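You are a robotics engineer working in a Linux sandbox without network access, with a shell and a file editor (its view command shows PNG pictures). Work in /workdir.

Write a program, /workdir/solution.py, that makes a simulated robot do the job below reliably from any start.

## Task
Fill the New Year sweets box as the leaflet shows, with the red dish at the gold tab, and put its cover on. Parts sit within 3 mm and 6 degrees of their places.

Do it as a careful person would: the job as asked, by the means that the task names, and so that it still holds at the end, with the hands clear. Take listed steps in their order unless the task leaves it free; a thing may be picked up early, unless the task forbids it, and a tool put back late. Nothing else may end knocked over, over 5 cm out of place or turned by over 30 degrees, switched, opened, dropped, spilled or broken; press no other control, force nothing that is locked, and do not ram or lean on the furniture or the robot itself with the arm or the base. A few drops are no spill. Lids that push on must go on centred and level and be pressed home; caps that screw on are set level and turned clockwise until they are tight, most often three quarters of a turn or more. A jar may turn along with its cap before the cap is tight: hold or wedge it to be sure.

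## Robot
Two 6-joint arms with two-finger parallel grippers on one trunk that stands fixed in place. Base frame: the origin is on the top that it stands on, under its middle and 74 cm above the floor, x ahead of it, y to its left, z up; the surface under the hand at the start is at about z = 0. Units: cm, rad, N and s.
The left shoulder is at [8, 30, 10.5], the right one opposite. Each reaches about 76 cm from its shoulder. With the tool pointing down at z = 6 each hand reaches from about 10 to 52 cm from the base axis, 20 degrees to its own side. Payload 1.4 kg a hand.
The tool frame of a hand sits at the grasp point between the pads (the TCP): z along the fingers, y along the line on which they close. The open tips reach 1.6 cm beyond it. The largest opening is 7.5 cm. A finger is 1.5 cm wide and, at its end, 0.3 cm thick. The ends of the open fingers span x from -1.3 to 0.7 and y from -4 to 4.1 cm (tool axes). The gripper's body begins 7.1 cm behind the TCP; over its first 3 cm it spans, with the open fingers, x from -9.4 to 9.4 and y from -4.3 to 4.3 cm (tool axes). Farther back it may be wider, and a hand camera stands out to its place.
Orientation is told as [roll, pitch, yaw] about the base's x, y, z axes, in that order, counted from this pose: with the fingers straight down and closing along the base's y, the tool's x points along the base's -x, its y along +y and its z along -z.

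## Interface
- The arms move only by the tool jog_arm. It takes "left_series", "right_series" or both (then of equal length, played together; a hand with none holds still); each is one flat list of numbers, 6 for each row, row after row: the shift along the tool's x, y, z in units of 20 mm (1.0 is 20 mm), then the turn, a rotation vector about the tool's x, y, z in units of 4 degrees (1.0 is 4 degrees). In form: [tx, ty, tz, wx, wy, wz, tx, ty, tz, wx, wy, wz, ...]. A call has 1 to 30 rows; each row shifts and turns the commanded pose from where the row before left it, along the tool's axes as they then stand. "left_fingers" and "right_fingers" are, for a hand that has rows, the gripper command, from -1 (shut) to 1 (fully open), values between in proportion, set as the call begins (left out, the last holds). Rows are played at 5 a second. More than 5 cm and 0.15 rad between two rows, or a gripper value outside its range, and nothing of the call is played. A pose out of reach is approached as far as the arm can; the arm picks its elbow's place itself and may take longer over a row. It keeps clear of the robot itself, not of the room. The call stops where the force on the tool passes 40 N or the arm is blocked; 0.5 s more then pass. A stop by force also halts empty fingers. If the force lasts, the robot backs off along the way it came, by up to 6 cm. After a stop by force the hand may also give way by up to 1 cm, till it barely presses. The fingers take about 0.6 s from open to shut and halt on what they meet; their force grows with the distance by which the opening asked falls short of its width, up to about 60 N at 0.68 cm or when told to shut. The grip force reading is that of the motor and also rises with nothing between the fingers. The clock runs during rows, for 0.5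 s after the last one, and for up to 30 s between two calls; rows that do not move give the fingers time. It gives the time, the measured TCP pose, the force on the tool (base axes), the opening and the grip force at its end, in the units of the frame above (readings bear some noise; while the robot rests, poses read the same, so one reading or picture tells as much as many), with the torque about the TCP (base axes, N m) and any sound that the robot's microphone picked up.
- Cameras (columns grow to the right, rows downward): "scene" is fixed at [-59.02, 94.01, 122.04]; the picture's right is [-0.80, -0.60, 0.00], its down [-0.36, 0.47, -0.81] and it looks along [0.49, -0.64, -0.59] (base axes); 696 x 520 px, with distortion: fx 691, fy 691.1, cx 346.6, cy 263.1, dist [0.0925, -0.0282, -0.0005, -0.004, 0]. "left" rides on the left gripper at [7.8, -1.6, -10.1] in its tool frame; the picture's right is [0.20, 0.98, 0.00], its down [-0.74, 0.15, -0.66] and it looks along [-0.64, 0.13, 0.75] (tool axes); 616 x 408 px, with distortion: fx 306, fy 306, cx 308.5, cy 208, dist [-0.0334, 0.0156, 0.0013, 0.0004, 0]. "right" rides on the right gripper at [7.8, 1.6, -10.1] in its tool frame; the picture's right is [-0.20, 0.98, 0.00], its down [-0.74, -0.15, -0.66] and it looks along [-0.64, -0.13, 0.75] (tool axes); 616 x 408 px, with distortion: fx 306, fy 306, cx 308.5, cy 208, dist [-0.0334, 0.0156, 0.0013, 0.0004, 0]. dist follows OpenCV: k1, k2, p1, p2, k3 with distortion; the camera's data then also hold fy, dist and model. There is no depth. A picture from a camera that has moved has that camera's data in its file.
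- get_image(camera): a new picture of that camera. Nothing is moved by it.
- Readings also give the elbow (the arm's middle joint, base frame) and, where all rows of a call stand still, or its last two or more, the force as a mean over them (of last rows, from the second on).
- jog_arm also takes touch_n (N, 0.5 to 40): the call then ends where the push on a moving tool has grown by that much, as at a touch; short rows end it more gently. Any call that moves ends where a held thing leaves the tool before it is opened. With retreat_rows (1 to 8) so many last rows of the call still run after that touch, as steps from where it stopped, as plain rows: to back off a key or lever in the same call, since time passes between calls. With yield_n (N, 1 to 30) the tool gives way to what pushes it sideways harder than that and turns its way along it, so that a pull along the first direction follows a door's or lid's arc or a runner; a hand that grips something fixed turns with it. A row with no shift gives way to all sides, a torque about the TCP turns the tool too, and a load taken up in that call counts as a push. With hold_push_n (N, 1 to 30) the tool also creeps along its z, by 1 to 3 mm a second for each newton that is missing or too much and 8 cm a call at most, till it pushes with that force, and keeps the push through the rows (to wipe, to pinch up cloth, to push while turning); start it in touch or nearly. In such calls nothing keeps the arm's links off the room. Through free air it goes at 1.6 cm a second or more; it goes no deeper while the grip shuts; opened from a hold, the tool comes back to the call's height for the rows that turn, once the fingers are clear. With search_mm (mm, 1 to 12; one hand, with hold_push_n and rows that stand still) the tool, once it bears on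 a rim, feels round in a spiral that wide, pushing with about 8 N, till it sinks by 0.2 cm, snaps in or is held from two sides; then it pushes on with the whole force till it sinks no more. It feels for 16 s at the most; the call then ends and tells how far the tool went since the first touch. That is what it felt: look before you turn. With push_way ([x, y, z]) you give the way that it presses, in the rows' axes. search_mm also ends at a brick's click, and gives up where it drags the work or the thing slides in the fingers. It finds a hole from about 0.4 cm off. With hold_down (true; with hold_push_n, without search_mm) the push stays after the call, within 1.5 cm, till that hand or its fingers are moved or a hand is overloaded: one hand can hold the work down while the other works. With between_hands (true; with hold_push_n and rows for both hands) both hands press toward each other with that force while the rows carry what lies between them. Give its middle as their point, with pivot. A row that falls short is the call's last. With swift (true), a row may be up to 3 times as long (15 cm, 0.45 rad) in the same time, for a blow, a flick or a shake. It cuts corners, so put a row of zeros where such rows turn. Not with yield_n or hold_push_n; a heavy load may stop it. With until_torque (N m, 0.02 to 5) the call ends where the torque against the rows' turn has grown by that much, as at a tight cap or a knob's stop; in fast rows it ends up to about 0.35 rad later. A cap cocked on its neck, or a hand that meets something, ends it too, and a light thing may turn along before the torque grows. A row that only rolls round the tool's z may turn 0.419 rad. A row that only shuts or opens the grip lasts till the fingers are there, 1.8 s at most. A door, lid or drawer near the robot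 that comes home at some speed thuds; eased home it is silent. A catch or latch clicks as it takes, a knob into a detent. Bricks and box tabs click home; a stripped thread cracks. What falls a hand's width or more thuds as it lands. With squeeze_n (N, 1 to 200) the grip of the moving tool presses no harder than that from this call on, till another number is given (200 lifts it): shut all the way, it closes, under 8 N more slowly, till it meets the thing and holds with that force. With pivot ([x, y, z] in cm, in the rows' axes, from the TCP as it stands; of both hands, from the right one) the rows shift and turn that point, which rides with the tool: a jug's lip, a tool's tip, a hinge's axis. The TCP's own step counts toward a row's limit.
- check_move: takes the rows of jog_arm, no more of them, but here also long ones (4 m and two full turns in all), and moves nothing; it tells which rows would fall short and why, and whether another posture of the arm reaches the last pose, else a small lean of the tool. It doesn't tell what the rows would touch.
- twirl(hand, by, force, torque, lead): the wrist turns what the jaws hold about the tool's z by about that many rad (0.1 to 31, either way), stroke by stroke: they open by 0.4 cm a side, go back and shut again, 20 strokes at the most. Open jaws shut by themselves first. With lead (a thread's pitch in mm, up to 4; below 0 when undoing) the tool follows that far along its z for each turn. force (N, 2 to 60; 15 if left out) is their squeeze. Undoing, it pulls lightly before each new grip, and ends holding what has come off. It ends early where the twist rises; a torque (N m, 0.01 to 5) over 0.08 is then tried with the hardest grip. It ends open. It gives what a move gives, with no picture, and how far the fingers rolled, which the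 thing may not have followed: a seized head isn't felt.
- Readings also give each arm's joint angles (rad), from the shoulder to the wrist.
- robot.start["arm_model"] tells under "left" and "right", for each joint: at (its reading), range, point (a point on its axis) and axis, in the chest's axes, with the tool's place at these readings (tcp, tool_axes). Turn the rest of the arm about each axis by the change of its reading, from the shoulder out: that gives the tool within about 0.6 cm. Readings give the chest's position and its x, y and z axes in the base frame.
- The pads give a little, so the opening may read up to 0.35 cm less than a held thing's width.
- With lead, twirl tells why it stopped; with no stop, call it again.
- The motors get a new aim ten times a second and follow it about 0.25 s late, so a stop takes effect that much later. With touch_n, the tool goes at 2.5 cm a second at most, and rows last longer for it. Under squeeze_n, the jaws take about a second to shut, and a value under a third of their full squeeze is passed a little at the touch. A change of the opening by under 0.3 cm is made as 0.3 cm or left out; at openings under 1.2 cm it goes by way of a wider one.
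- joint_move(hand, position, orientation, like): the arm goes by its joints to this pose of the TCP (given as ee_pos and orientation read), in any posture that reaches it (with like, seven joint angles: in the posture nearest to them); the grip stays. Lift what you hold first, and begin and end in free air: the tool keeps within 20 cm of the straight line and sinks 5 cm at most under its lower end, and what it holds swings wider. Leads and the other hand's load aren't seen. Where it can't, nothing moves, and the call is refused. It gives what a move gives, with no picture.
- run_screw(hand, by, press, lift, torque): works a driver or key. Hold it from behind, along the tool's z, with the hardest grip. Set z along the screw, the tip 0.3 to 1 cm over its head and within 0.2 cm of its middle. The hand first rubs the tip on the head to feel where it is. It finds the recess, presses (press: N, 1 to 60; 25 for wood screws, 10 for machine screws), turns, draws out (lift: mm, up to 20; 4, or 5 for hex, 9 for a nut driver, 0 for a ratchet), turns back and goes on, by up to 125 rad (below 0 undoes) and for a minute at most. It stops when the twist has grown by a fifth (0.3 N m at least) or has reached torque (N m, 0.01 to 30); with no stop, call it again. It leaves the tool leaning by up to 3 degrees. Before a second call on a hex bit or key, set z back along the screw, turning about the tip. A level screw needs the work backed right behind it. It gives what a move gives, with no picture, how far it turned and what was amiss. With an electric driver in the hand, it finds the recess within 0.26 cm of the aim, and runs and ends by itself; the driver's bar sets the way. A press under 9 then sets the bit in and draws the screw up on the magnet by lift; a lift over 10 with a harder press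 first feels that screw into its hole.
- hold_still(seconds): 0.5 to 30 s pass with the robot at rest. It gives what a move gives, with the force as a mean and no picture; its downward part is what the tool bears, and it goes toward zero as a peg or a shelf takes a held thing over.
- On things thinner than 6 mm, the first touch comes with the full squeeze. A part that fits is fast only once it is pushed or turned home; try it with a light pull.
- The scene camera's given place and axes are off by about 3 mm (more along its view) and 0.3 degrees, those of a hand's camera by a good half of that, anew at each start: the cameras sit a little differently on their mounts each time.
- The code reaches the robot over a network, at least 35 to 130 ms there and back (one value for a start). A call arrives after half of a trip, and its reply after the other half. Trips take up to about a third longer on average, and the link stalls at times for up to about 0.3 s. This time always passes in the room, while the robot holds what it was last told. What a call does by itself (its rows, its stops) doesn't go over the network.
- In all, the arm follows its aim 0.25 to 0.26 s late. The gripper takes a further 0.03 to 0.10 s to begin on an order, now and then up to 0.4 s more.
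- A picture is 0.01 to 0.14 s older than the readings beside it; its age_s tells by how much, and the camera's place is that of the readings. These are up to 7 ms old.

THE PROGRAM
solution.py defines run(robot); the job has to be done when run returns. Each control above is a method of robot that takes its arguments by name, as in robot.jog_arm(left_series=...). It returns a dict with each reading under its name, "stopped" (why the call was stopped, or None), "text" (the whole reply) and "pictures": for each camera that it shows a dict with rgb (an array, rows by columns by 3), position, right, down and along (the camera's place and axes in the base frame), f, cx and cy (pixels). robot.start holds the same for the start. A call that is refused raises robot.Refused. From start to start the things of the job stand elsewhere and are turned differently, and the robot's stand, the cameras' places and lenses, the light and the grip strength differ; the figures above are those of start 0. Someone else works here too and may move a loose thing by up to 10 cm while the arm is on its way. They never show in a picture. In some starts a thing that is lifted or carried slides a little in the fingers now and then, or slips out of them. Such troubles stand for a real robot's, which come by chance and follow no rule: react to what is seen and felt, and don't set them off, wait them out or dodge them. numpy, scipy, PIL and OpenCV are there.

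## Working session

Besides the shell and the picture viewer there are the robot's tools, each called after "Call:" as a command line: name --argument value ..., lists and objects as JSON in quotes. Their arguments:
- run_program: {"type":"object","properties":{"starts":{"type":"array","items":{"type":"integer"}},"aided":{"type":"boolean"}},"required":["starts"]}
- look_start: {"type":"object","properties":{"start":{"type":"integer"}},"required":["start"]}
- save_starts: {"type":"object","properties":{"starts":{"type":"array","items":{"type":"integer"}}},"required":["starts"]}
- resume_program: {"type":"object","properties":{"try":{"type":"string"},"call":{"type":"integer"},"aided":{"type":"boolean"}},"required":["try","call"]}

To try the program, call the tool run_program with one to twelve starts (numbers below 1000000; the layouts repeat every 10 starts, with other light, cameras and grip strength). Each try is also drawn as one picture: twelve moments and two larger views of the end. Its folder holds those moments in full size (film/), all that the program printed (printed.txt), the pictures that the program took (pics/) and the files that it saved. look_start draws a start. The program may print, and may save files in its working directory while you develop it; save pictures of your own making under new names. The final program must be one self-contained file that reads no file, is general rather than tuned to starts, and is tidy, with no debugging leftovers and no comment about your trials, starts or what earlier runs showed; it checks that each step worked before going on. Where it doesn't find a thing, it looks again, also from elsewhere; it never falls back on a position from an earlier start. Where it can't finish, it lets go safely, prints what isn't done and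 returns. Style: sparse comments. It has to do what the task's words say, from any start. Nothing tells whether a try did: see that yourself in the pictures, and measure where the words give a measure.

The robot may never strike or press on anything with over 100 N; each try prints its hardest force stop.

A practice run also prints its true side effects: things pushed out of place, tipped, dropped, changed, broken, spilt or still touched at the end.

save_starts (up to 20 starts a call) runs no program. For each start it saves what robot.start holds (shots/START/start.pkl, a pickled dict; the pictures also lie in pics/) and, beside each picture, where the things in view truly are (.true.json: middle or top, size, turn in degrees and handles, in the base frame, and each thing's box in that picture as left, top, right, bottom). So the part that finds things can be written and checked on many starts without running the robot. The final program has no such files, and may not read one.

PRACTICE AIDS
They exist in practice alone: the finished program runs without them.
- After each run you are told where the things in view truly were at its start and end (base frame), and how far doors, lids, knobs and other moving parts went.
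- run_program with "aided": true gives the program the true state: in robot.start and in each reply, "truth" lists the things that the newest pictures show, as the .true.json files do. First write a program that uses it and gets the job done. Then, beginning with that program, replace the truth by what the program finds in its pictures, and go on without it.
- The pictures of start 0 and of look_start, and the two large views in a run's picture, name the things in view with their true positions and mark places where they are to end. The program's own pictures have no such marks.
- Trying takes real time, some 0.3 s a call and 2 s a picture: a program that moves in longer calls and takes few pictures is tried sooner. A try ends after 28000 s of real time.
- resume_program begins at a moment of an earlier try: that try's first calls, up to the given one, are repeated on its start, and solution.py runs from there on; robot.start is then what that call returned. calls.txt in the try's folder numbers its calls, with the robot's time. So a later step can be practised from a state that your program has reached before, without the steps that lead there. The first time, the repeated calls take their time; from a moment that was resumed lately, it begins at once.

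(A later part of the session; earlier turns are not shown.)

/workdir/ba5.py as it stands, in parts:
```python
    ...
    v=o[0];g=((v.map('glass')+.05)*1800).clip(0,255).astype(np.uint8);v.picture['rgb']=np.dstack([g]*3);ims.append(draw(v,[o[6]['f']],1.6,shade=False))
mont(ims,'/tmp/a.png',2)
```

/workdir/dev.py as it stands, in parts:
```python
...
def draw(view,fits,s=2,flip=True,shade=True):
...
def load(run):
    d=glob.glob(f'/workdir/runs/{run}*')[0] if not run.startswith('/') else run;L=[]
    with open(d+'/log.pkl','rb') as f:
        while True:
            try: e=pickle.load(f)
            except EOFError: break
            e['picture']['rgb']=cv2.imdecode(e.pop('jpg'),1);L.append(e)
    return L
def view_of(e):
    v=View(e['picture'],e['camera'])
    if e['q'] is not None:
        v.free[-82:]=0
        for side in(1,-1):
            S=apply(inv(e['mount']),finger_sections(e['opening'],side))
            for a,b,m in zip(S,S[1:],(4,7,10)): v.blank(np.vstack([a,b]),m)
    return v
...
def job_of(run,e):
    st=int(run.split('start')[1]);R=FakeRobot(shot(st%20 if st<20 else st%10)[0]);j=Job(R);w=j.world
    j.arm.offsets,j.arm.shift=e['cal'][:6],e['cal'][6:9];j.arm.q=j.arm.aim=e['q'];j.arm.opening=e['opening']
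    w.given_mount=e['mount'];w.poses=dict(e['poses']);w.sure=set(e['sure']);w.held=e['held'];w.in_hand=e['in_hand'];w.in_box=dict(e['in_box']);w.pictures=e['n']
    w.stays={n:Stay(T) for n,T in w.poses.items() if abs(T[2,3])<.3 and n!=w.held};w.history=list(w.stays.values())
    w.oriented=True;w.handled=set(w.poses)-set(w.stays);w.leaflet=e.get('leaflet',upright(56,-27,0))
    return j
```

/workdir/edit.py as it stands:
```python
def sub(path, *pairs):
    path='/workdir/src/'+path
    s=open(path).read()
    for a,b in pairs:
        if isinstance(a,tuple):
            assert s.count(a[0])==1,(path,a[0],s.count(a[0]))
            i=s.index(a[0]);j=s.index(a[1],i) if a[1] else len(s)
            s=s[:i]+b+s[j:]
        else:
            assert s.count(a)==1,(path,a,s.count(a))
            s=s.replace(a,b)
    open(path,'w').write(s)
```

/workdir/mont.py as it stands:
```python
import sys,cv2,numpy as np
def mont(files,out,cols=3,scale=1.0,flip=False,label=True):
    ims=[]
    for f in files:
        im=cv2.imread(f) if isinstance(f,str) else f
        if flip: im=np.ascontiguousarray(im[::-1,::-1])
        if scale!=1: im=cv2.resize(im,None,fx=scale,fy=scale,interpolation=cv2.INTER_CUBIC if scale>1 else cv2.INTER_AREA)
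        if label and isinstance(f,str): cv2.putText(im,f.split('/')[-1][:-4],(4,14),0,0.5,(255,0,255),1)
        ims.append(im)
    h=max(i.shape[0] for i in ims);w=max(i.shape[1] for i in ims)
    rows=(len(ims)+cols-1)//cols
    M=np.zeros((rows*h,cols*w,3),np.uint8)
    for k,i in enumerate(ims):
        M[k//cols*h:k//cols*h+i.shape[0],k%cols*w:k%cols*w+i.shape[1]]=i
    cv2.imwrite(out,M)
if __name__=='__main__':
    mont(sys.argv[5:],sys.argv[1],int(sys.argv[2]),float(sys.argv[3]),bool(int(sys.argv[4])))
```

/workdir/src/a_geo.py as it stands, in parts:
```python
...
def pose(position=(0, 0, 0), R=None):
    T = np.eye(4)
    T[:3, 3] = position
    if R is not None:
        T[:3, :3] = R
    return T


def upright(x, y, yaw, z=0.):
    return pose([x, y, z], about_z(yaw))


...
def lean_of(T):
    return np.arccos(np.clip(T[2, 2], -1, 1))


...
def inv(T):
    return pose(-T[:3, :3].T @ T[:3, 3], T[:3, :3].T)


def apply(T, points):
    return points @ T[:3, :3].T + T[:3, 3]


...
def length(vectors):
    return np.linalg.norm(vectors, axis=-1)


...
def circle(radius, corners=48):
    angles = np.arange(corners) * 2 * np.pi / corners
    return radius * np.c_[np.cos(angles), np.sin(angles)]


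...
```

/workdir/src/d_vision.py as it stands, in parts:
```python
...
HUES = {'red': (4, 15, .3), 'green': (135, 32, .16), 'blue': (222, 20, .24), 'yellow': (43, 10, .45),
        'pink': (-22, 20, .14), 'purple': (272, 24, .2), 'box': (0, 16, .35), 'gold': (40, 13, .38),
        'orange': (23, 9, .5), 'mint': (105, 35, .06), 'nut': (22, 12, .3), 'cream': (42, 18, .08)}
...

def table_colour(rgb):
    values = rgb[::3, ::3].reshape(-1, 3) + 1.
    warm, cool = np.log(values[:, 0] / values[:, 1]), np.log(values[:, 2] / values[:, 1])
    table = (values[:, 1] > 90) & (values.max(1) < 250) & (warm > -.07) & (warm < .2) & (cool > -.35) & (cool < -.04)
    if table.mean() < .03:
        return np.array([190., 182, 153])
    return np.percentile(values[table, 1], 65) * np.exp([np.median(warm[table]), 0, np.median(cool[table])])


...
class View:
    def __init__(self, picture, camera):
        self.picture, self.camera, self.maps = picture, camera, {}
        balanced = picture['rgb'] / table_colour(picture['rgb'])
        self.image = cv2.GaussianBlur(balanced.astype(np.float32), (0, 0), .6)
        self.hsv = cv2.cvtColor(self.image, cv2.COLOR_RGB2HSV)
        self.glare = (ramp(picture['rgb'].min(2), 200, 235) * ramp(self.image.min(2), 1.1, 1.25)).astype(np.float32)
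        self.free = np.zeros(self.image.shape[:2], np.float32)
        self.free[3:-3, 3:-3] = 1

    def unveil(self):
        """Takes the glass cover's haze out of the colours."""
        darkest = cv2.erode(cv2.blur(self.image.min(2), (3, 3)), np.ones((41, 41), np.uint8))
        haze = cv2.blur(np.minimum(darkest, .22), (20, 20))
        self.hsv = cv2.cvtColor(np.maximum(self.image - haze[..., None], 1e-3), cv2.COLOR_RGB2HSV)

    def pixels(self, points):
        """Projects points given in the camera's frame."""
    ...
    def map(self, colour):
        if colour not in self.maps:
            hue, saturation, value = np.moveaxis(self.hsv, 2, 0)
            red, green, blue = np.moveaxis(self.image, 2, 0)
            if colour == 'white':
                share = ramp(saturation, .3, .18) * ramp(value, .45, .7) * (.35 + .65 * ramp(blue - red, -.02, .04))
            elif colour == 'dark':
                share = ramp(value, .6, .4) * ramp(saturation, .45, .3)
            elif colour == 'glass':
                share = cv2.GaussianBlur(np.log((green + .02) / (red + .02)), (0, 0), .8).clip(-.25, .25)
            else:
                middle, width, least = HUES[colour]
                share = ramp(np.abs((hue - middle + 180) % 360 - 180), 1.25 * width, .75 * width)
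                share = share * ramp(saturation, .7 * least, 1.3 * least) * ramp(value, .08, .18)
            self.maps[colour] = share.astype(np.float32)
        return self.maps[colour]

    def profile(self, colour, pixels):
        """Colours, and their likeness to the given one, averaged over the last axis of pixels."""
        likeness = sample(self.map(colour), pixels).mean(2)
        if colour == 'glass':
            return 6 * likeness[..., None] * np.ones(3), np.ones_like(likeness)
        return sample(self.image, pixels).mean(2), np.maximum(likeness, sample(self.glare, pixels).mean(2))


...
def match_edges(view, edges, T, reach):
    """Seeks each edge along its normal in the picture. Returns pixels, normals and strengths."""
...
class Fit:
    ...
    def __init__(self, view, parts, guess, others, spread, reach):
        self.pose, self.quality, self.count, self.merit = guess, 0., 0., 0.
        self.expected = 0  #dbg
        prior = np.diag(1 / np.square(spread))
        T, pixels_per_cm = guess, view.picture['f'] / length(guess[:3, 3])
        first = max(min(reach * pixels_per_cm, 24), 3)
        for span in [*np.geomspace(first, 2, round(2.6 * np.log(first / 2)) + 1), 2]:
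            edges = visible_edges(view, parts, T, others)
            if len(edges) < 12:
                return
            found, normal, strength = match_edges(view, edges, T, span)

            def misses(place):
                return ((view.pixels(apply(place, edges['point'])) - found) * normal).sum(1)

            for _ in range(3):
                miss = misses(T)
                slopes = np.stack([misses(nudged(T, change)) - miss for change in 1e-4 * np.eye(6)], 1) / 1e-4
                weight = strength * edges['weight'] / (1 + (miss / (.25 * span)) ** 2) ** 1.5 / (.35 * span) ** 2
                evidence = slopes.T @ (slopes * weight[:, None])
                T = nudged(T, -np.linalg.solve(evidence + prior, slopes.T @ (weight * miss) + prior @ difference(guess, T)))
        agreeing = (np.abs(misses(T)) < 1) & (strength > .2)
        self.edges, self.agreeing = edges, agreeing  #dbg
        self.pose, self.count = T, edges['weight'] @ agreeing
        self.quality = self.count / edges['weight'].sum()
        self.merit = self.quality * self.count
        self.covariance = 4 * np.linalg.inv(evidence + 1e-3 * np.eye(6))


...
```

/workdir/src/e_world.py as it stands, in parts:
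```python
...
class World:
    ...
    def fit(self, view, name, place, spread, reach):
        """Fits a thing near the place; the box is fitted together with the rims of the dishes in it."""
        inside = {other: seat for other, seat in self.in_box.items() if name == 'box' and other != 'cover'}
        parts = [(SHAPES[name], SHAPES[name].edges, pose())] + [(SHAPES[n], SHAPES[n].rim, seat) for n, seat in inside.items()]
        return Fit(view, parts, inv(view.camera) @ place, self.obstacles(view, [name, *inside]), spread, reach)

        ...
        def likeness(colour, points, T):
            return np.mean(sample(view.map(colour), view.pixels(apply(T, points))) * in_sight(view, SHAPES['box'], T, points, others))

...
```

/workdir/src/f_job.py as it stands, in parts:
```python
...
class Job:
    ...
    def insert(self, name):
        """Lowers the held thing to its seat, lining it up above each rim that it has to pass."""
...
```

```bash
cd /workdir; cat > t9.py <<'EOF'
"""t9.py run:idx:name ... refits from the logged pose"""
from dev import *
ims=[];C={}
for a in sys.argv[1:]:
    run,i,*names=a.split(':');i=int(i)
    if run not in C: C[run]=load(run)
    e=C[run][i];j=job_of(run,e);w=j.world;v=view_of(e)
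    if e['held']=='cover' or 'u' in names: v.unveil()
    fits=[]
    for n in names:
        if n=='u': continue
        f=w.fit(v,n,w.poses[n],(1,1,.4,.03,.03,.15),.7);fits.append(f)
        T=v.camera@f.pose
        print(a,n,round(f.quality,2),round(f.count),T[:3,3],np.degrees(lean_of(T)),{c:(int(f.agreeing[f.edges['colour']==c].sum()),int((f.edges['colour']==c).sum())) for c in set(f.edges['colour'])})
    im=draw(v,fits,s=1.5);cv2.putText(im,a,(5,25),0,.8,(0,255,255),2);ims.append(im)
while len(ims)%2 and len(ims)>1: ims.append(ims[0]*0)
cv2.imwrite('/tmp/a.png',np.vstack([np.hstack(ims[i:i+2]) for i in range(0,len(ims),2)]))
EOF
python3 t9.py 018_start30:78:cover 018_start31:90:box:cover 018_start28:90:box:cover 018_start33:102:box:cover
```

```text
018_start30:78:cover cover 0.45 70 [27.01 13.12  0.25] 0.5675321359458833 {np.str_('gold'): (47, 56), np.str_('glass'): (24, 118)}
018_start31:90:box:cover box 0.42 247 [ 27.13 -23.03   0.09] 0.7474410811171057 {np.str_('white'): (46, 123), np.str_('blue'): (147, 167), np.str_('pink'): (31, 102), np.str_('green'): (60, 77), np.str_('red'): (15, 31), np.str_('yellow'): (9, 102), np.str_('purple'): (0, 134), np.str_('gold'): (3, 20)}
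018_start31:90:box:cover cover 0.86 65 [ 27.2  -22.99   1.16] 0.8183761355189867 {np.str_('gold'): (27, 27), np.str_('glass'): (38, 49)}
018_start28:90:box:cover box 0.39 252 [ 25.63 -24.68   0.04] 0.24855353718029835 {np.str_('white'): (77, 156), np.str_('blue'): (43, 51), np.str_('pink'): (3, 147), np.str_('green'): (8, 37), np.str_('red'): (83, 134), np.str_('yellow'): (15, 133), np.str_('purple'): (88, 135), np.str_('gold'): (0, 18)}
018_start28:90:box:cover cover 0.61 46 [ 25.76 -24.7    1.14] 0.3327801869430091 {np.str_('gold'): (13, 25), np.str_('glass'): (33, 51)}
018_start33:102:box:cover box 0.38 176 [17.3   3.59  0.32] 0.7488467234774482 {np.str_('white'): (81, 147), np.str_('blue'): (81, 94), np.str_('pink'): (49, 87), np.str_('yellow'): (9, 151), np.str_('purple'): (3, 80), np.str_('gold'): (0, 12)}
018_start33:102:box:cover cover 0.48 62 [17.36  2.43  6.19] 3.4027375337017713 {np.str_('gold'): (18, 29), np.str_('glass'): (60, 118)}
```

View /tmp/a.png

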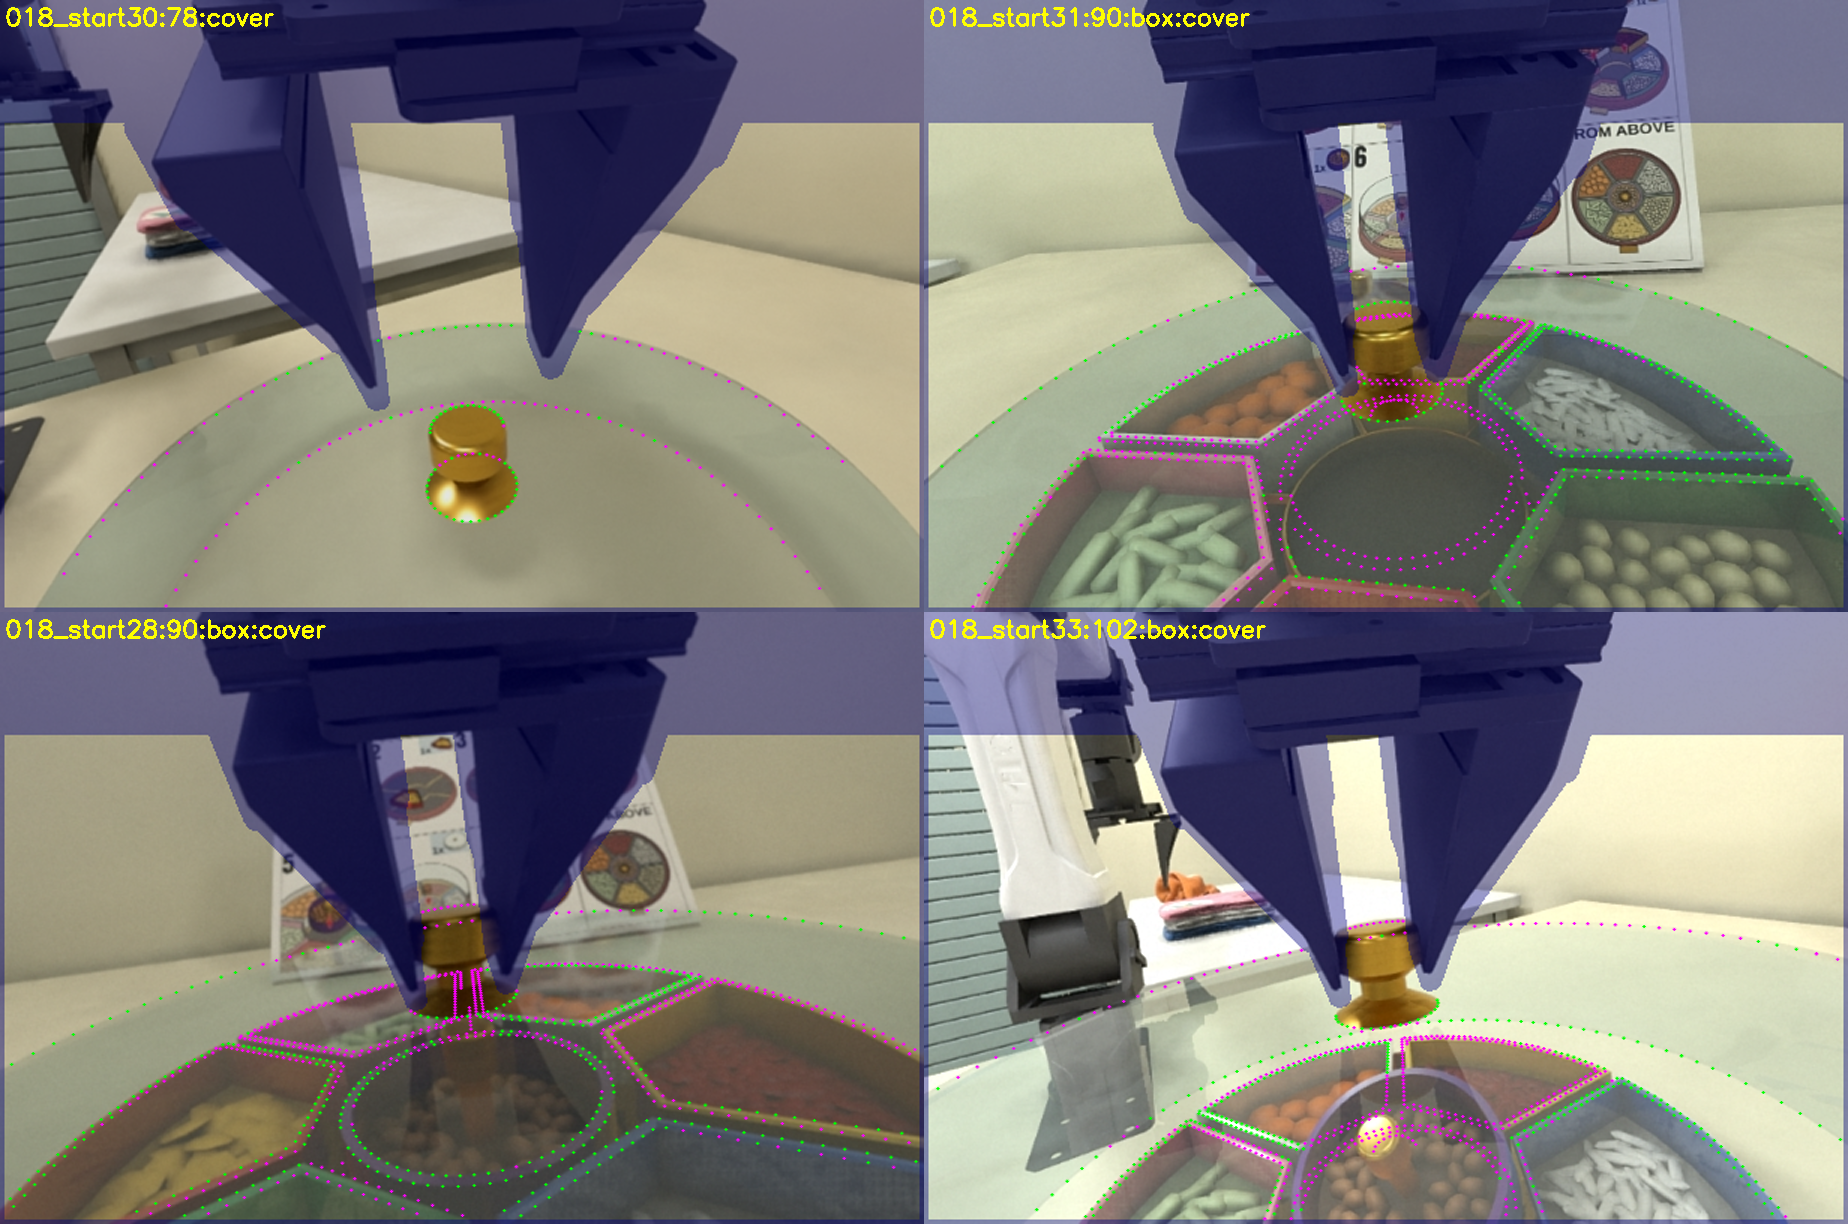

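```bash
cd /workdir; cat > t10.py <<'EOF'
from dev import *
ims=[];C={}
for a in sys.argv[1:]:
    run,i=a.split(':');i=int(i)
    if run not in C: C[run]=load(run)
    e=C[run][i];v=view_of(e)
    g=v.map('glass');print(table_colour(v.picture['rgb']))
    im=cv2.resize(((g+.06)/.16*255).clip(0,255).astype(np.uint8),None,fx=1.5,fy=1.5)[::-1,::-1]
    ims.append(im)
    lum=np.log(v.image.mean(2)+.02)
    ims.append(cv2.resize(((lum+.4)/.6*255).clip(0,255).astype(np.uint8),None,fx=1.5,fy=1.5)[::-1,::-1])
cv2.imwrite('/tmp/a.png',np.vstack([np.hstack(ims[i:i+2]) for i in range(0,len(ims),2)]))
EOF
python3 t10.py 018_start30:78 018_start28:94
```

```text
[179.83 175.   144.12]
[167.68 163.   135.68]
```

View /tmp/a.png

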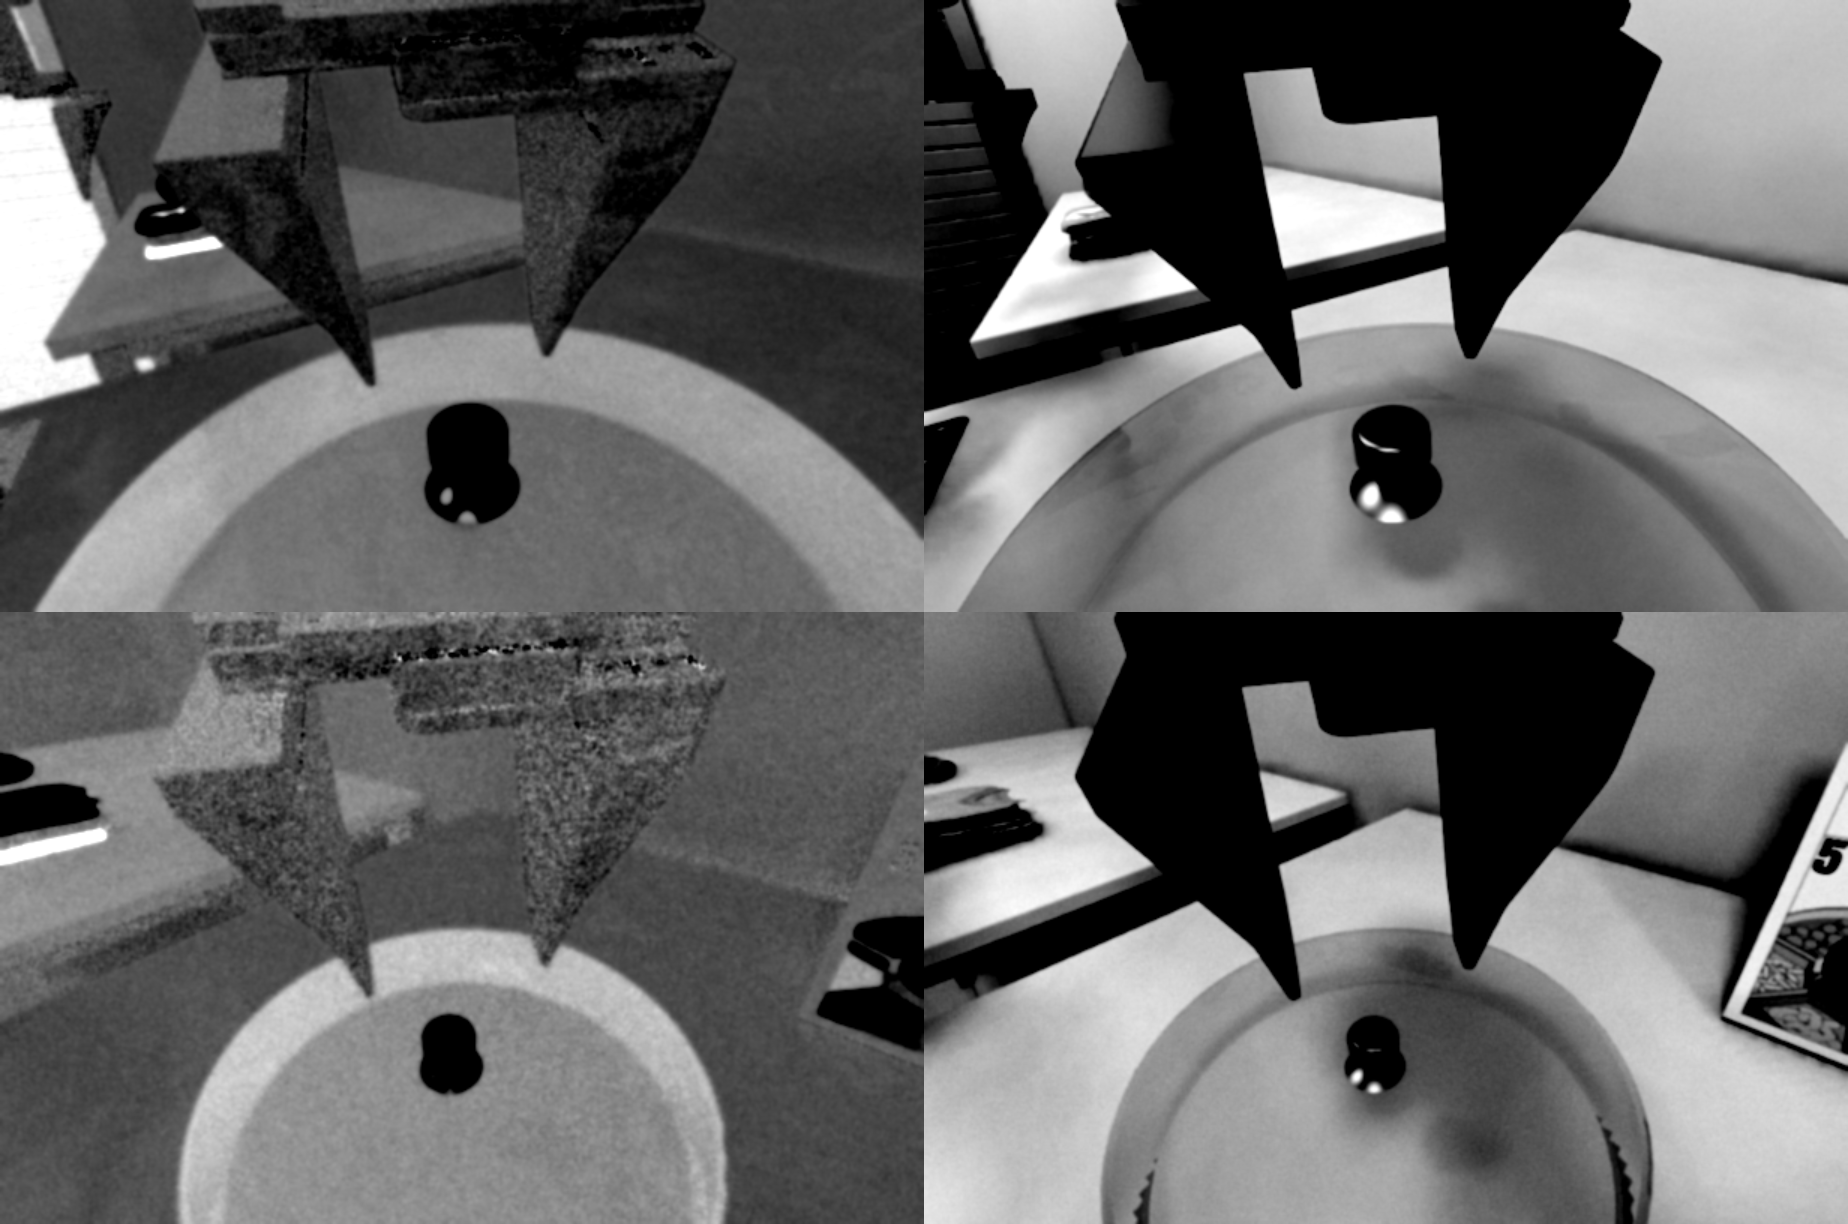

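```bash
cd /workdir; nproc; cat > bench.py <<'EOF'
from dev import *
import os,random
from multiprocessing import Pool
def collect():
    out=[]
    for d in sorted(glob.glob('runs/01[68]_*')):
        run=os.path.basename(d);L=load(run);kinds={'table':[],'hand':[],'through':[]}
        ncov=0
        for i,e in enumerate(L):
            if e['q'] is None or 'cover' not in e['poses'] or 'box' not in e['poses']: continue
            c=apply(inv(e['camera']),e['poses']['cover'][:3,3]+[0,0,6])
            if e['held']=='cover':
                ncov+=1
                kinds['hand'].append(i)
                if length((e['poses']['cover']-e['poses']['box'])[:2,3])<2 and ncov<12: kinds['through'].append(i)
            elif c[2]>3 and abs(c[0]/c[2])<.5 and abs(c[1]/c[2])<.45 and c[2]<32 and e['n']>5 and 'cover' not in e['in_box']: kinds['table'].append(i)
        for k,v in kinds.items():
            for i in v[:5]: out.append((k,run,i,L[i]))
    return out
if not os.path.exists('/tmp/bench.pkl'): pickle.dump(collect(),open('/tmp/bench.pkl','wb'))
B=pickle.load(open('/tmp/bench.pkl','rb'))
def one(k):
    kind,run,i,e=B[k];w=job_of(run,e).world;v=view_of(e)
    if kind!='table': v.unveil()
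    n='box' if kind=='through' else 'cover'
    f=w.fit(v,n,w.poses[n],(1,1,.4,.03,.03,.15),.7)
    g=w.fit(v,n,w.poses[n]@upright(3,2,.3),(.1,.1,.1,.01,.01,.01),.2)
    per={c:(int(f.agreeing[f.edges['colour']==c].sum()),int((f.edges['colour']==c).sum())) for c in set(f.edges['colour'])} if hasattr(f,'edges') else {}
    return f.quality,f.count,g.quality,per,(v.camera@f.pose)
def bench(kinds=('table','hand','through'),verbose=False):
    idx=[k for k in range(len(B)) if B[k][0] in kinds]
    with Pool(8) as p: R=p.map(one,idx)
    for kind in kinds:
        r=[x for x,k in zip(R,idx) if B[k][0]==kind];q=np.array([x[0] for x in r]);per={}
        for x in r:
            for c,(a,b) in x[3].items(): per[str(c)]=per.get(str(c),np.zeros(2))+[a,b]
        print(kind,len(q),'q pct',np.percentile(q,[0,5,20,50]),'false',np.percentile([x[2] for x in r],[50,100]),{c:round(a/b,2) for c,(a,b) in per.items()})
        if verbose: print([(B[k][1][4:],B[k][2],round(x[0],2)) for x,k in sorted(zip(R,idx),key=lambda t:t[0][0]) if B[k][0]==kind][:8])
    return R,idx
if __name__=='__main__':
    cv2.setNumThreads(1);bench(verbose=True)
EOF
time OMP_NUM_THREADS=1 python3 bench.py
```

```text
2
table 50 q pct [0.11 0.24 0.41 0.54] false [0.03 0.18] {'glass': np.float64(0.41), 'gold': np.float64(0.79)}
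[('start28', 9, np.float64(0.11)), ('start28', 8, np.float64(0.12)), ('start26', 10, np.float64(0.22)), ('start30', 9, np.float64(0.25)), ('start30', 81, np.float64(0.3)), ('start24', 9, np.float64(0.36)), ('start24', 63, np.float64(0.37)), ('start33', 122, np.float64(0.38))]
hand 65 q pct [0.48 0.58 0.69 0.74] false [0.07 0.27] {'glass': np.float64(0.73), 'gold': np.float64(0.81)}
[('start33', 102, np.float64(0.48)), ('start33', 105, np.float64(0.51)), ('start28', 88, np.float64(0.52)), ('start28', 89, np.float64(0.57)), ('start24', 69, np.float64(0.62)), ('start34', 89, np.float64(0.63)), ('start31', 73, np.float64(0.63)), ('start34', 88, np.float64(0.65))]
through 56 q pct [0.38 0.4  0.48 0.66] false [0.03 0.06] {'gold': np.float64(0.36), 'white': np.float64(0.79), 'purple': np.float64(0.73), 'green': np.float64(0.8), 'blue': np.float64(0.78), 'pink': np.float64(0.5), 'yellow': np.float64(0.24), 'red': np.float64(0.74), 'box': np.float64(0.0)}
[('start33', 111, np.float64(0.38)), ('start33', 102, np.float64(0.38)), ('start28', 90, np.float64(0.39)), ('start30', 101, np.float64(0.4)), ('start33', 108, np.float64(0.4)), ('start33', 105, np.float64(0.43)), ('start30', 97, np.float64(0.45)), ('start31', 80, np.float64(0.45))]
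real	0m13.681s
user	0m20.470s
sys	0m0.535s
```

```bash
cd /workdir; cat > /tmp/e.py <<'EOF'
import sys; sys.path.insert(0,'/workdir')
from edit import sub
sub('d_vision.py',
("(0, 0), .8).clip(-.25, .25)","(0, 0), P['blur']).clip(-.25, .25)"),
("return 6 * likeness[..., None]","return P['gain'] * likeness[..., None]"),
("agreeing = (np.abs(misses(T)) < 1) & (strength > .2)","agreeing = (np.abs(misses(T)) < np.where(edges['colour'] == 'glass', P['tol'], 1)) & (strength > .2)"),
("np.minimum(darkest, .22)","np.minimum(darkest, P['haze'])"),
("middle, width, least = HUES[colour]","middle, width, least = np.multiply(HUES[colour], (1, P['wide'], P['pale']) if self.veiled else 1)"),
("self.picture, self.camera, self.maps = picture, camera, {}","self.picture, self.camera, self.maps, self.veiled = picture, camera, {}, False"),
("        self.hsv = cv2.cvtColor(np.maximum(self.image - haze[..., None], 1e-3), cv2.COLOR_RGB2HSV)","        self.hsv = cv2.cvtColor(np.maximum(self.image * np.float32(P['tint']) - haze[..., None], 1e-3), cv2.COLOR_RGB2HSV)\n        self.veiled = True"),
("def table_colour(rgb):","P = dict(blur=.8, gain=6, tol=1, haze=.22, wide=1, pale=1, tint=(1, 1, 1))\n\n\ndef table_colour(rgb):"),
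)
EOF
cp src/d_vision.py /tmp/d_vision.bak; python3 /tmp/e.py; cat > tune.py <<'EOF'
import bench,cv2,dev
cv2.setNumThreads(1)
P=dev.P;P0=dict(P)
for kinds,ch in [(('table','hand'),c) for c in (dict(blur=1.3,gain=10,tol=1.5),dict(blur=1.8,gain=14,tol=1.5),dict(blur=1.3,gain=14,tol=2),dict(blur=1.8,gain=20,tol=2))]+[(('through',),c) for c in (dict(wide=1.4),dict(pale=.6),dict(wide=1.5,pale=.6),dict(tint=(1.03,1,1)),dict(tint=(1.04,1,1.06)),dict(haze=.3),dict(haze=.15))]:
    P.update(P0);P.update(ch);print(ch);bench.bench(kinds)
EOF
sed -i 's/Pool(8)/Pool(2)/; s/round(a\/b,2) for/round(float(a\/b),2) for/; s/round(x\[0\],2)/round(float(x[0]),2)/' bench.py; time OMP_NUM_THREADS=1 python3 tune.py
```

```text
{'blur': 1.3, 'gain': 10, 'tol': 1.5}
table 50 q pct [0.12 0.37 0.51 0.64] false [0.04 0.21] {'glass': 0.53, 'gold': 0.8}
hand 65 q pct [0.3  0.62 0.73 0.78] false [0.09 0.4 ] {'glass': 0.78, 'gold': 0.81}
{'blur': 1.8, 'gain': 14, 'tol': 1.5}
table 50 q pct [0.11 0.33 0.45 0.57] false [0.04 0.2 ] {'glass': 0.44, 'gold': 0.79}
hand 65 q pct [0.33 0.61 0.71 0.77] false [0.08 0.35] {'glass': 0.77, 'gold': 0.81}
{'blur': 1.3, 'gain': 14, 'tol': 2}
table 50 q pct [0.14 0.5  0.65 0.76] false [0.07 0.23] {'glass': 0.7, 'gold': 0.8}
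hand 65 q pct [0.47 0.67 0.75 0.8 ] false [0.12 0.45] {'glass': 0.81, 'gold': 0.81}
{'blur': 1.8, 'gain': 20, 'tol': 2}
table 50 q pct [0.13 0.44 0.57 0.71] false [0.07 0.22] {'glass': 0.62, 'gold': 0.79}
hand 65 q pct [0.42 0.61 0.75 0.8 ] false [0.12 0.37] {'glass': 0.8, 'gold': 0.8}
{'wide': 1.4}
through 56 q pct [0.39 0.43 0.49 0.7 ] false [0.04 0.05] {'purple': 0.76, 'yellow': 0.23, 'gold': 0.34, 'white': 0.79, 'pink': 0.7, 'blue': 0.78, 'green': 0.82, 'red': 0.8, 'box': 0.0}
{'pale': 0.6}
through 56 q pct [0.4  0.43 0.5  0.66] false [0.04 0.06] {'purple': 0.72, 'yellow': 0.46, 'gold': 0.44, 'white': 0.76, 'pink': 0.49, 'blue': 0.7, 'green': 0.81, 'red': 0.71, 'box': 0.0}
{'wide': 1.5, 'pale': 0.6}
through 56 q pct [0.41 0.43 0.51 0.7 ] false [0.04 0.07] {'purple': 0.76, 'yellow': 0.45, 'gold': 0.46, 'white': 0.76, 'pink': 0.7, 'blue': 0.7, 'green': 0.83, 'red': 0.77, 'box': 0.0}
{'tint': (1.03, 1, 1)}
through 56 q pct [0.39 0.43 0.5  0.72] false [0.03 0.05] {'purple': 0.76, 'yellow': 0.29, 'gold': 0.36, 'white': 0.79, 'pink': 0.7, 'blue': 0.78, 'green': 0.81, 'red': 0.76, 'box': 0.0}
{'tint': (1.04, 1, 1.06)}
through 56 q pct [0.32 0.33 0.41 0.58] false [0.03 0.05] {'purple': 0.76, 'yellow': 0.23, 'gold': 0.29, 'white': 0.8, 'pink': 0.11, 'blue': 0.84, 'green': 0.35, 'red': 0.19, 'box': 0.0}
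{'haze': 0.3}
through 56 q pct [0.39 0.42 0.49 0.64] false [0.03 0.06] {'purple': 0.73, 'yellow': 0.33, 'gold': 0.42, 'white': 0.77, 'pink': 0.49, 'blue': 0.77, 'green': 0.8, 'red': 0.71, 'box': 0.0}
{'haze': 0.15}
through 56 q pct [0.37 0.39 0.47 0.66] false [0.03 0.05] {'purple': 0.74, 'yellow': 0.15, 'gold': 0.32, 'white': 0.79, 'pink': 0.51, 'blue': 0.79, 'green': 0.81, 'red': 0.74, 'box': 0.0}
real	0m46.487s
user	1m28.194s
sys	0m2.335s
```

```bash
cd /workdir; cat > t11.py <<'EOF'
from bench import *
import dev
P.update(blur=1.,gain=14,tol=1.5)
for k,(kind,run,i,e) in enumerate(B):
    if kind!='table': continue
    w=job_of(run,e).world;v=view_of(e)
    f=w.fit(v,'cover',w.poses['cover'],(1,1,.4,.03,.03,.15),.7)
    found,normal,strength=match_edges(v,f.edges,f.pose,5)
    m=((found-v.pixels(apply(f.pose,f.edges['point'])))*normal).sum(1)
    z=f.edges['point'][:,2];T=v.camera@f.pose
    s=''
    for zz in (5.655,5.305,0,8.245,5.72):
        c=np.abs(z-zz)<.01
        s+=f' | {c.sum():3d}'+(f' {np.median(m[c]):5.1f} {np.percentile(np.abs(m[c]-np.median(m[c])),70):4.1f} s{np.median(strength[c]):.1f}' if c.any() else ' '*16)
    print(run[4:],f'{i:3d} d{length(f.pose[:3,3]):.0f} q{f.quality:.2f} z{T[2,3]:.1f} l{np.degrees(lean_of(T)):.1f}',s)
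EOF
python3 t11.py
```

```text
start20  78 d22 q0.84 z0.3 l0.6  |  56  -0.2  0.3 s1.0 |   0                 |  64   0.8  1.3 s1.0 |  19   0.2  0.2 s1.0 |  35   0.0  0.4 s1.0
start20  79 d30 q0.81 z0.3 l0.7  |  38  -0.2  0.3 s1.0 |  29  -0.9  0.7 s1.0 |  70   0.8  1.1 s1.0 |   6   0.1  0.9 s1.0 |  32  -0.0  0.3 s1.0
start20  80 d23 q0.88 z0.3 l0.7  |  47  -0.3  0.4 s1.0 |   1  -1.5  0.0 s1.0 |  64   0.6  0.9 s1.0 |  20   0.1  0.2 s1.0 |  36  -0.1  0.5 s1.0
start22   9 d27 q0.80 z0.2 l0.8  |  37  -0.4  0.5 s1.0 |  23  -1.0  0.7 s1.0 |  65   0.6  0.8 s1.0 |   6   0.0  0.3 s1.0 |  30   0.1  0.3 s1.0
start22  79 d22 q0.82 z0.2 l0.9  |  56  -0.5  0.5 s1.0 |   0                 |  59   0.7  1.0 s1.0 |  19   0.1  0.2 s1.0 |  36  -0.1  0.5 s1.0
start24   8 d27 q0.36 z0.1 l1.5  |  36  -1.1  0.8 s1.0 |  26  -2.9  0.8 s1.0 |  66   1.4  0.8 s1.0 |   7  -0.0  0.2 s1.0 |  25  -0.1  0.2 s1.0
start24   9 d27 q0.60 z0.2 l1.3  |  31  -0.5  0.8 s1.0 |  26  -4.1  1.2 s1.0 |  63   1.1  1.7 s1.0 |   7  -0.2  0.2 s1.0 |  25  -0.3  0.2 s1.0
start24  63 d27 q0.42 z0.2 l1.0  |  38  -1.0  0.8 s1.0 |  21  -2.7  0.7 s1.0 |  68   1.1  0.9 s1.0 |  20  -0.0  0.2 s1.0 |  34  -0.1  0.3 s1.0
start24  64 d20 q0.73 z0.3 l1.2  |  59  -0.3  0.6 s1.0 |   0                 |  59   1.0  0.8 s1.0 |  19  -0.1  0.2 s0.9 |  27  -0.0  0.2 s1.0
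start26  10 d26 q0.56 z0.2 l1.2  |  44  -1.1  1.1 s1.0 |  24  -4.3  1.3 s0.5 |  69   1.0  1.2 s1.0 |   5  -0.2  0.2 s1.0 |  22  -0.3  0.5 s1.0
start26  11 d26 q0.66 z0.4 l1.2  |  37  -0.5  0.8 s1.0 |  23  -2.1  3.0 s1.0 |  60   0.5  1.5 s1.0 |   9  -0.1  0.3 s1.0 |  18  -0.1  0.6 s1.0
start26  74 d26 q0.71 z0.2 l0.8  |  44  -0.4  0.6 s1.0 |  25  -3.0  1.3 s1.0 |  67   1.0  1.2 s1.0 |  19  -0.1  0.2 s1.0 |  25  -0.0  0.2 s1.0
start26  76 d26 q0.69 z0.2 l0.8  |  42  -0.5  0.7 s1.0 |  29  -2.7  1.8 s1.0 |  63   1.1  1.1 s1.0 |  19  -0.1  0.2 s0.9 |  24  -0.1  0.3 s1.0
start26  78 d26 q0.64 z0.2 l1.0  |  43  -0.2  1.0 s1.0 |  28  -4.3  2.1 s1.0 |  66   0.8  1.6 s1.0 |  19  -0.2  0.2 s1.0 |  24  -0.3  0.4 s1.0
start27   9 d28 q0.50 z-0.1 l2.2  |  34  -0.2  0.6 s1.0 |  29   0.2  2.6 s1.0 |  63   0.4  1.4 s1.0 |   4  -4.7  0.1 s0.0 |  24  -4.7  1.5 s0.0
start27  10 d27 q0.74 z0.1 l0.6  |  29  -0.5  0.5 s1.0 |  25  -1.3  0.5 s1.0 |  60   0.6  0.6 s1.0 |  10  -0.1  0.1 s1.0 |  19  -0.1  2.6 s1.0
start27  76 d22 q0.68 z0.1 l0.8  |  58  -0.9  0.7 s1.0 |   0                 |  60   1.3  0.7 s1.0 |  19  -0.2  0.2 s1.0 |  36  -0.3  0.4 s0.9
start28   8 d35 q0.13 z0.1 l1.3  |  39  -0.7  4.0 s0.3 |  31  -0.0  4.2 s0.1 |  72   0.2  3.8 s0.2 |  19  -4.7  5.3 s0.0 |  36  -4.7  1.1 s0.0
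start28   9 d31 q0.15 z0.2 l0.7  |  37   0.4  5.7 s0.0 |  18  -1.8  4.2 s0.0 |  64  -0.3  4.2 s0.1 |  19  -0.0  2.0 s0.7 |  36  -5.0  0.3 s0.0
start28  10 d31 q0.69 z0.1 l1.4  |  33  -0.5  0.4 s1.0 |  25  -1.4  0.3 s1.0 |  56   1.0  0.9 s1.0 |  19  -0.0  0.1 s1.0 |  36   0.1  0.6 s1.0
start28  94 d31 q0.56 z0.1 l1.4  |  37  -0.6  0.7 s1.0 |  22  -1.9  0.5 s1.0 |  72   1.3  0.9 s1.0 |  19   0.0  0.1 s1.0 |  36  -0.0  1.0 s1.0
start28  95 d30 q0.74 z0.2 l1.1  |  30  -0.6  0.2 s1.0 |  24  -1.5  0.4 s1.0 |  68   1.1  0.9 s1.0 |  20   0.2  0.6 s1.0 |  36  -0.0  0.9 s0.9
start29   9 d31 q0.65 z-0.0 l1.2  |  43  -0.5  0.4 s1.0 |  23  -1.6  0.7 s1.0 |  73   1.1  1.0 s1.0 |  19  -0.1  0.1 s1.0 |  33  -0.0  0.4 s1.0
start29  65 d21 q0.90 z0.3 l0.7  |  63  -0.2  0.3 s1.0 |   0                 |  59   0.9  0.9 s1.0 |  20  -0.0  0.3 s1.0 |  27   0.0  0.1 s1.0
start29  73 d21 q0.80 z0.3 l0.7  |  62  -0.6  0.4 s1.0 |   0                 |  61   1.2  1.3 s1.0 |  20  -0.2  0.2 s1.0 |  28  -0.2  0.2 s1.0
start29  75 d23 q0.77 z0.1 l0.7  |  49  -0.5  0.5 s1.0 |   1  -2.9  0.0 s1.0 |  64   1.2  1.0 s1.0 |  19  -0.0  0.2 s1.0 |  36  -0.1  0.3 s1.0
start29  78 d23 q0.77 z0.1 l0.7  |  52  -0.4  0.4 s1.0 |   0                 |  63   1.5  1.0 s1.0 |  20   0.0  0.2 s1.0 |  36  -0.1  1.5 s1.0
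start30   9 d31 q0.52 z0.3 l1.0  |  31  -1.0  0.5 s1.0 |  27  -3.2  0.8 s1.0 |  66   1.4  1.3 s1.0 |  11  -0.4  0.3 s1.0 |  36  -0.2  0.3 s1.0
start30  78 d22 q0.56 z0.2 l0.6  |  56  -1.3  0.6 s1.0 |   0                 |  63   1.8  0.8 s1.0 |  20  -0.2  0.2 s1.0 |  36  -0.4  0.2 s1.0
start30  79 d31 q0.61 z0.1 l0.8  |  34  -0.7  0.5 s1.0 |  22  -2.5  0.5 s1.0 |  71   1.5  0.8 s1.0 |  20  -0.2  0.2 s1.0 |  36  -0.2  0.3 s1.0
start30  80 d21 q0.55 z0.3 l0.5  |  56  -1.3  0.5 s1.0 |   0                 |  62   2.0  0.7 s1.0 |  20  -0.2  0.1 s1.0 |  36  -0.4  0.4 s1.0
start30  81 d30 q0.56 z0.2 l0.9  |  34  -0.6  0.7 s1.0 |  23  -1.7  0.6 s1.0 |  70   1.0  0.8 s1.0 |  19  -0.0  0.2 s1.0 |  36  -0.1  0.2 s1.0
start31   8 d30 q0.73 z0.3 l1.4  |  52  -0.5  0.4 s1.0 |  22  -2.4  0.7 s1.0 |  72   0.8  0.5 s1.0 |  19  -0.2  0.3 s0.9 |  25  -0.0  0.2 s1.0
start31  84 d31 q0.89 z0.1 l1.1  |  34  -0.1  0.3 s1.0 |  23  -0.6  0.3 s1.0 |  72   0.3  0.7 s1.0 |  20   0.0  0.3 s1.0 |  36   0.0  0.3 s1.0
start31  85 d22 q0.82 z0.2 l1.0  |  55  -0.5  0.6 s1.0 |   0                 |  62   0.7  1.0 s1.0 |  19  -0.0  0.2 s1.0 |  36  -0.1  0.3 s1.0
start31  93 d22 q0.75 z0.1 l1.0  |  56  -0.7  0.6 s1.0 |   0                 |  60   1.0  0.8 s1.0 |  20  -0.0  0.3 s1.0 |  36  -0.2  0.6 s1.0
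start31  94 d31 q0.90 z0.1 l1.1  |  34  -0.1  0.2 s1.0 |  21  -0.4  0.3 s1.0 |  72   0.3  0.7 s1.0 |  19   0.0  0.3 s1.0 |  36   0.0  0.6 s1.0
start32   9 d31 q0.80 z0.2 l0.5  |  45  -0.4  0.4 s1.0 |  25  -1.1  0.6 s1.0 |  71   0.8  1.2 s1.0 |  16   0.1  0.2 s1.0 |  31  -0.0  0.2 s1.0
start32  86 d22 q0.80 z0.2 l0.7  |  55  -0.4  0.4 s1.0 |   0                 |  62   0.6  1.1 s1.0 |  20   0.0  0.2 s1.0 |  36  -0.1  0.7 s1.0
start33  10 d30 q0.63 z0.2 l1.0  |  43  -0.6  0.6 s1.0 |  23  -3.1  1.2 s1.0 |  71   0.9  1.1 s1.0 |  13  -0.1  0.3 s1.0 |  31  -0.3  0.5 s1.0
start33 119 d31 q0.89 z-0.2 l0.2  |  37   0.1  0.7 s1.0 |  22  -0.3  0.2 s1.0 |  71   0.3  0.6 s1.0 |  19   0.1  0.2 s1.0 |  36   0.0  1.6 s1.0
start33 120 d24 q0.69 z-0.3 l0.4  |  48  -0.3  0.7 s1.0 |   3  -1.4  0.1 s1.0 |  63   0.8  0.7 s1.0 |  20  -0.1  0.3 s1.0 |  36  -0.2  1.6 s1.0
start33 121 d31 q0.77 z-0.4 l0.3  |  35  -0.3  0.5 s1.0 |  19  -0.9  0.2 s1.0 |  71   0.8  0.7 s1.0 |  19  -0.0  0.2 s1.0 |  36  -0.0  1.7 s1.0
start33 122 d24 q0.70 z-0.3 l0.4  |  47  -0.8  0.5 s1.0 |   1  -2.7  0.0 s1.0 |  64   1.1  0.7 s1.0 |  19  -0.1  0.2 s1.0 |  36  -0.2  0.8 s1.0
start34   8 d31 q0.67 z0.1 l1.7  |  42  -0.8  0.8 s1.0 |  25  -2.7  1.1 s1.0 |  71   0.8  1.2 s1.0 |  12  -0.0  0.2 s1.0 |  31  -0.0  0.4 s1.0
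start34  92 d30 q0.85 z0.2 l1.2  |  34  -0.1  0.3 s1.0 |  21  -0.4  0.8 s1.0 |  71   0.4  1.1 s1.0 |  19   0.2  0.2 s1.0 |  36   0.2  1.3 s1.0
start34  93 d22 q0.76 z0.2 l1.2  |  56  -0.7  0.8 s1.0 |   0                 |  61   0.9  0.9 s1.0 |  19   0.0  0.2 s1.0 |  36  -0.3  0.4 s1.0
start34 105 d23 q0.79 z0.1 l1.2  |  48  -0.7  0.7 s1.0 |   1  -1.9  0.0 s1.0 |  62   0.5  1.2 s1.0 |  20   0.1  0.3 s1.0 |  36  -0.0  0.4 s1.0
start34 106 d31 q0.83 z0.2 l1.1  |  35  -0.2  0.3 s1.0 |  26  -0.8  0.4 s1.0 |  72   0.7  1.2 s1.0 |  13   0.1  0.4 s1.0 |  36   0.1  0.5 s1.0
start35   8 d31 q0.69 z0.1 l1.2  |  44  -0.6  0.3 s1.0 |  22  -1.9  0.6 s1.0 |  70   0.9  1.0 s1.0 |  19  -0.1  0.2 s1.0 |  33  -0.1  0.2 s1.0
```

```bash
cd /workdir; cat > t12.py <<'EOF'
from bench import *
P.update(blur=1.,gain=14,tol=1.5)
ims=[]
for k,(kind,run,i,e) in enumerate(B):
    if kind!='table' or (run[4:],i) not in (('start30',78),('start24',63)): continue
    w=job_of(run,e).world;v=view_of(e)
    f=w.fit(v,'cover',w.poses['cover'],(1,1,.4,.03,.03,.15),.7)
    found,normal,strength=match_edges(v,f.edges,f.pose,5)
    px=v.pixels(apply(f.pose,f.edges['point']))
    g=v.map('glass');im=cv2.cvtColor(cv2.resize(((g+.06)/.16*255).clip(0,255).astype(np.uint8),None,fx=2.5,fy=2.5,interpolation=cv2.INTER_CUBIC),cv2.COLOR_GRAY2BGR)
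    for p,q in zip(px,found):
        cv2.circle(im,tuple(int(x) for x in (p+.5)*2.5),2,(0,0,255),-1);cv2.circle(im,tuple(int(x) for x in (q+.5)*2.5),2,(0,255,0),-1)
    ims.append(im[:600])
cv2.imwrite('/tmp/a.png',np.vstack(ims))
EOF
python3 t12.py
```

```text
(no output)
```

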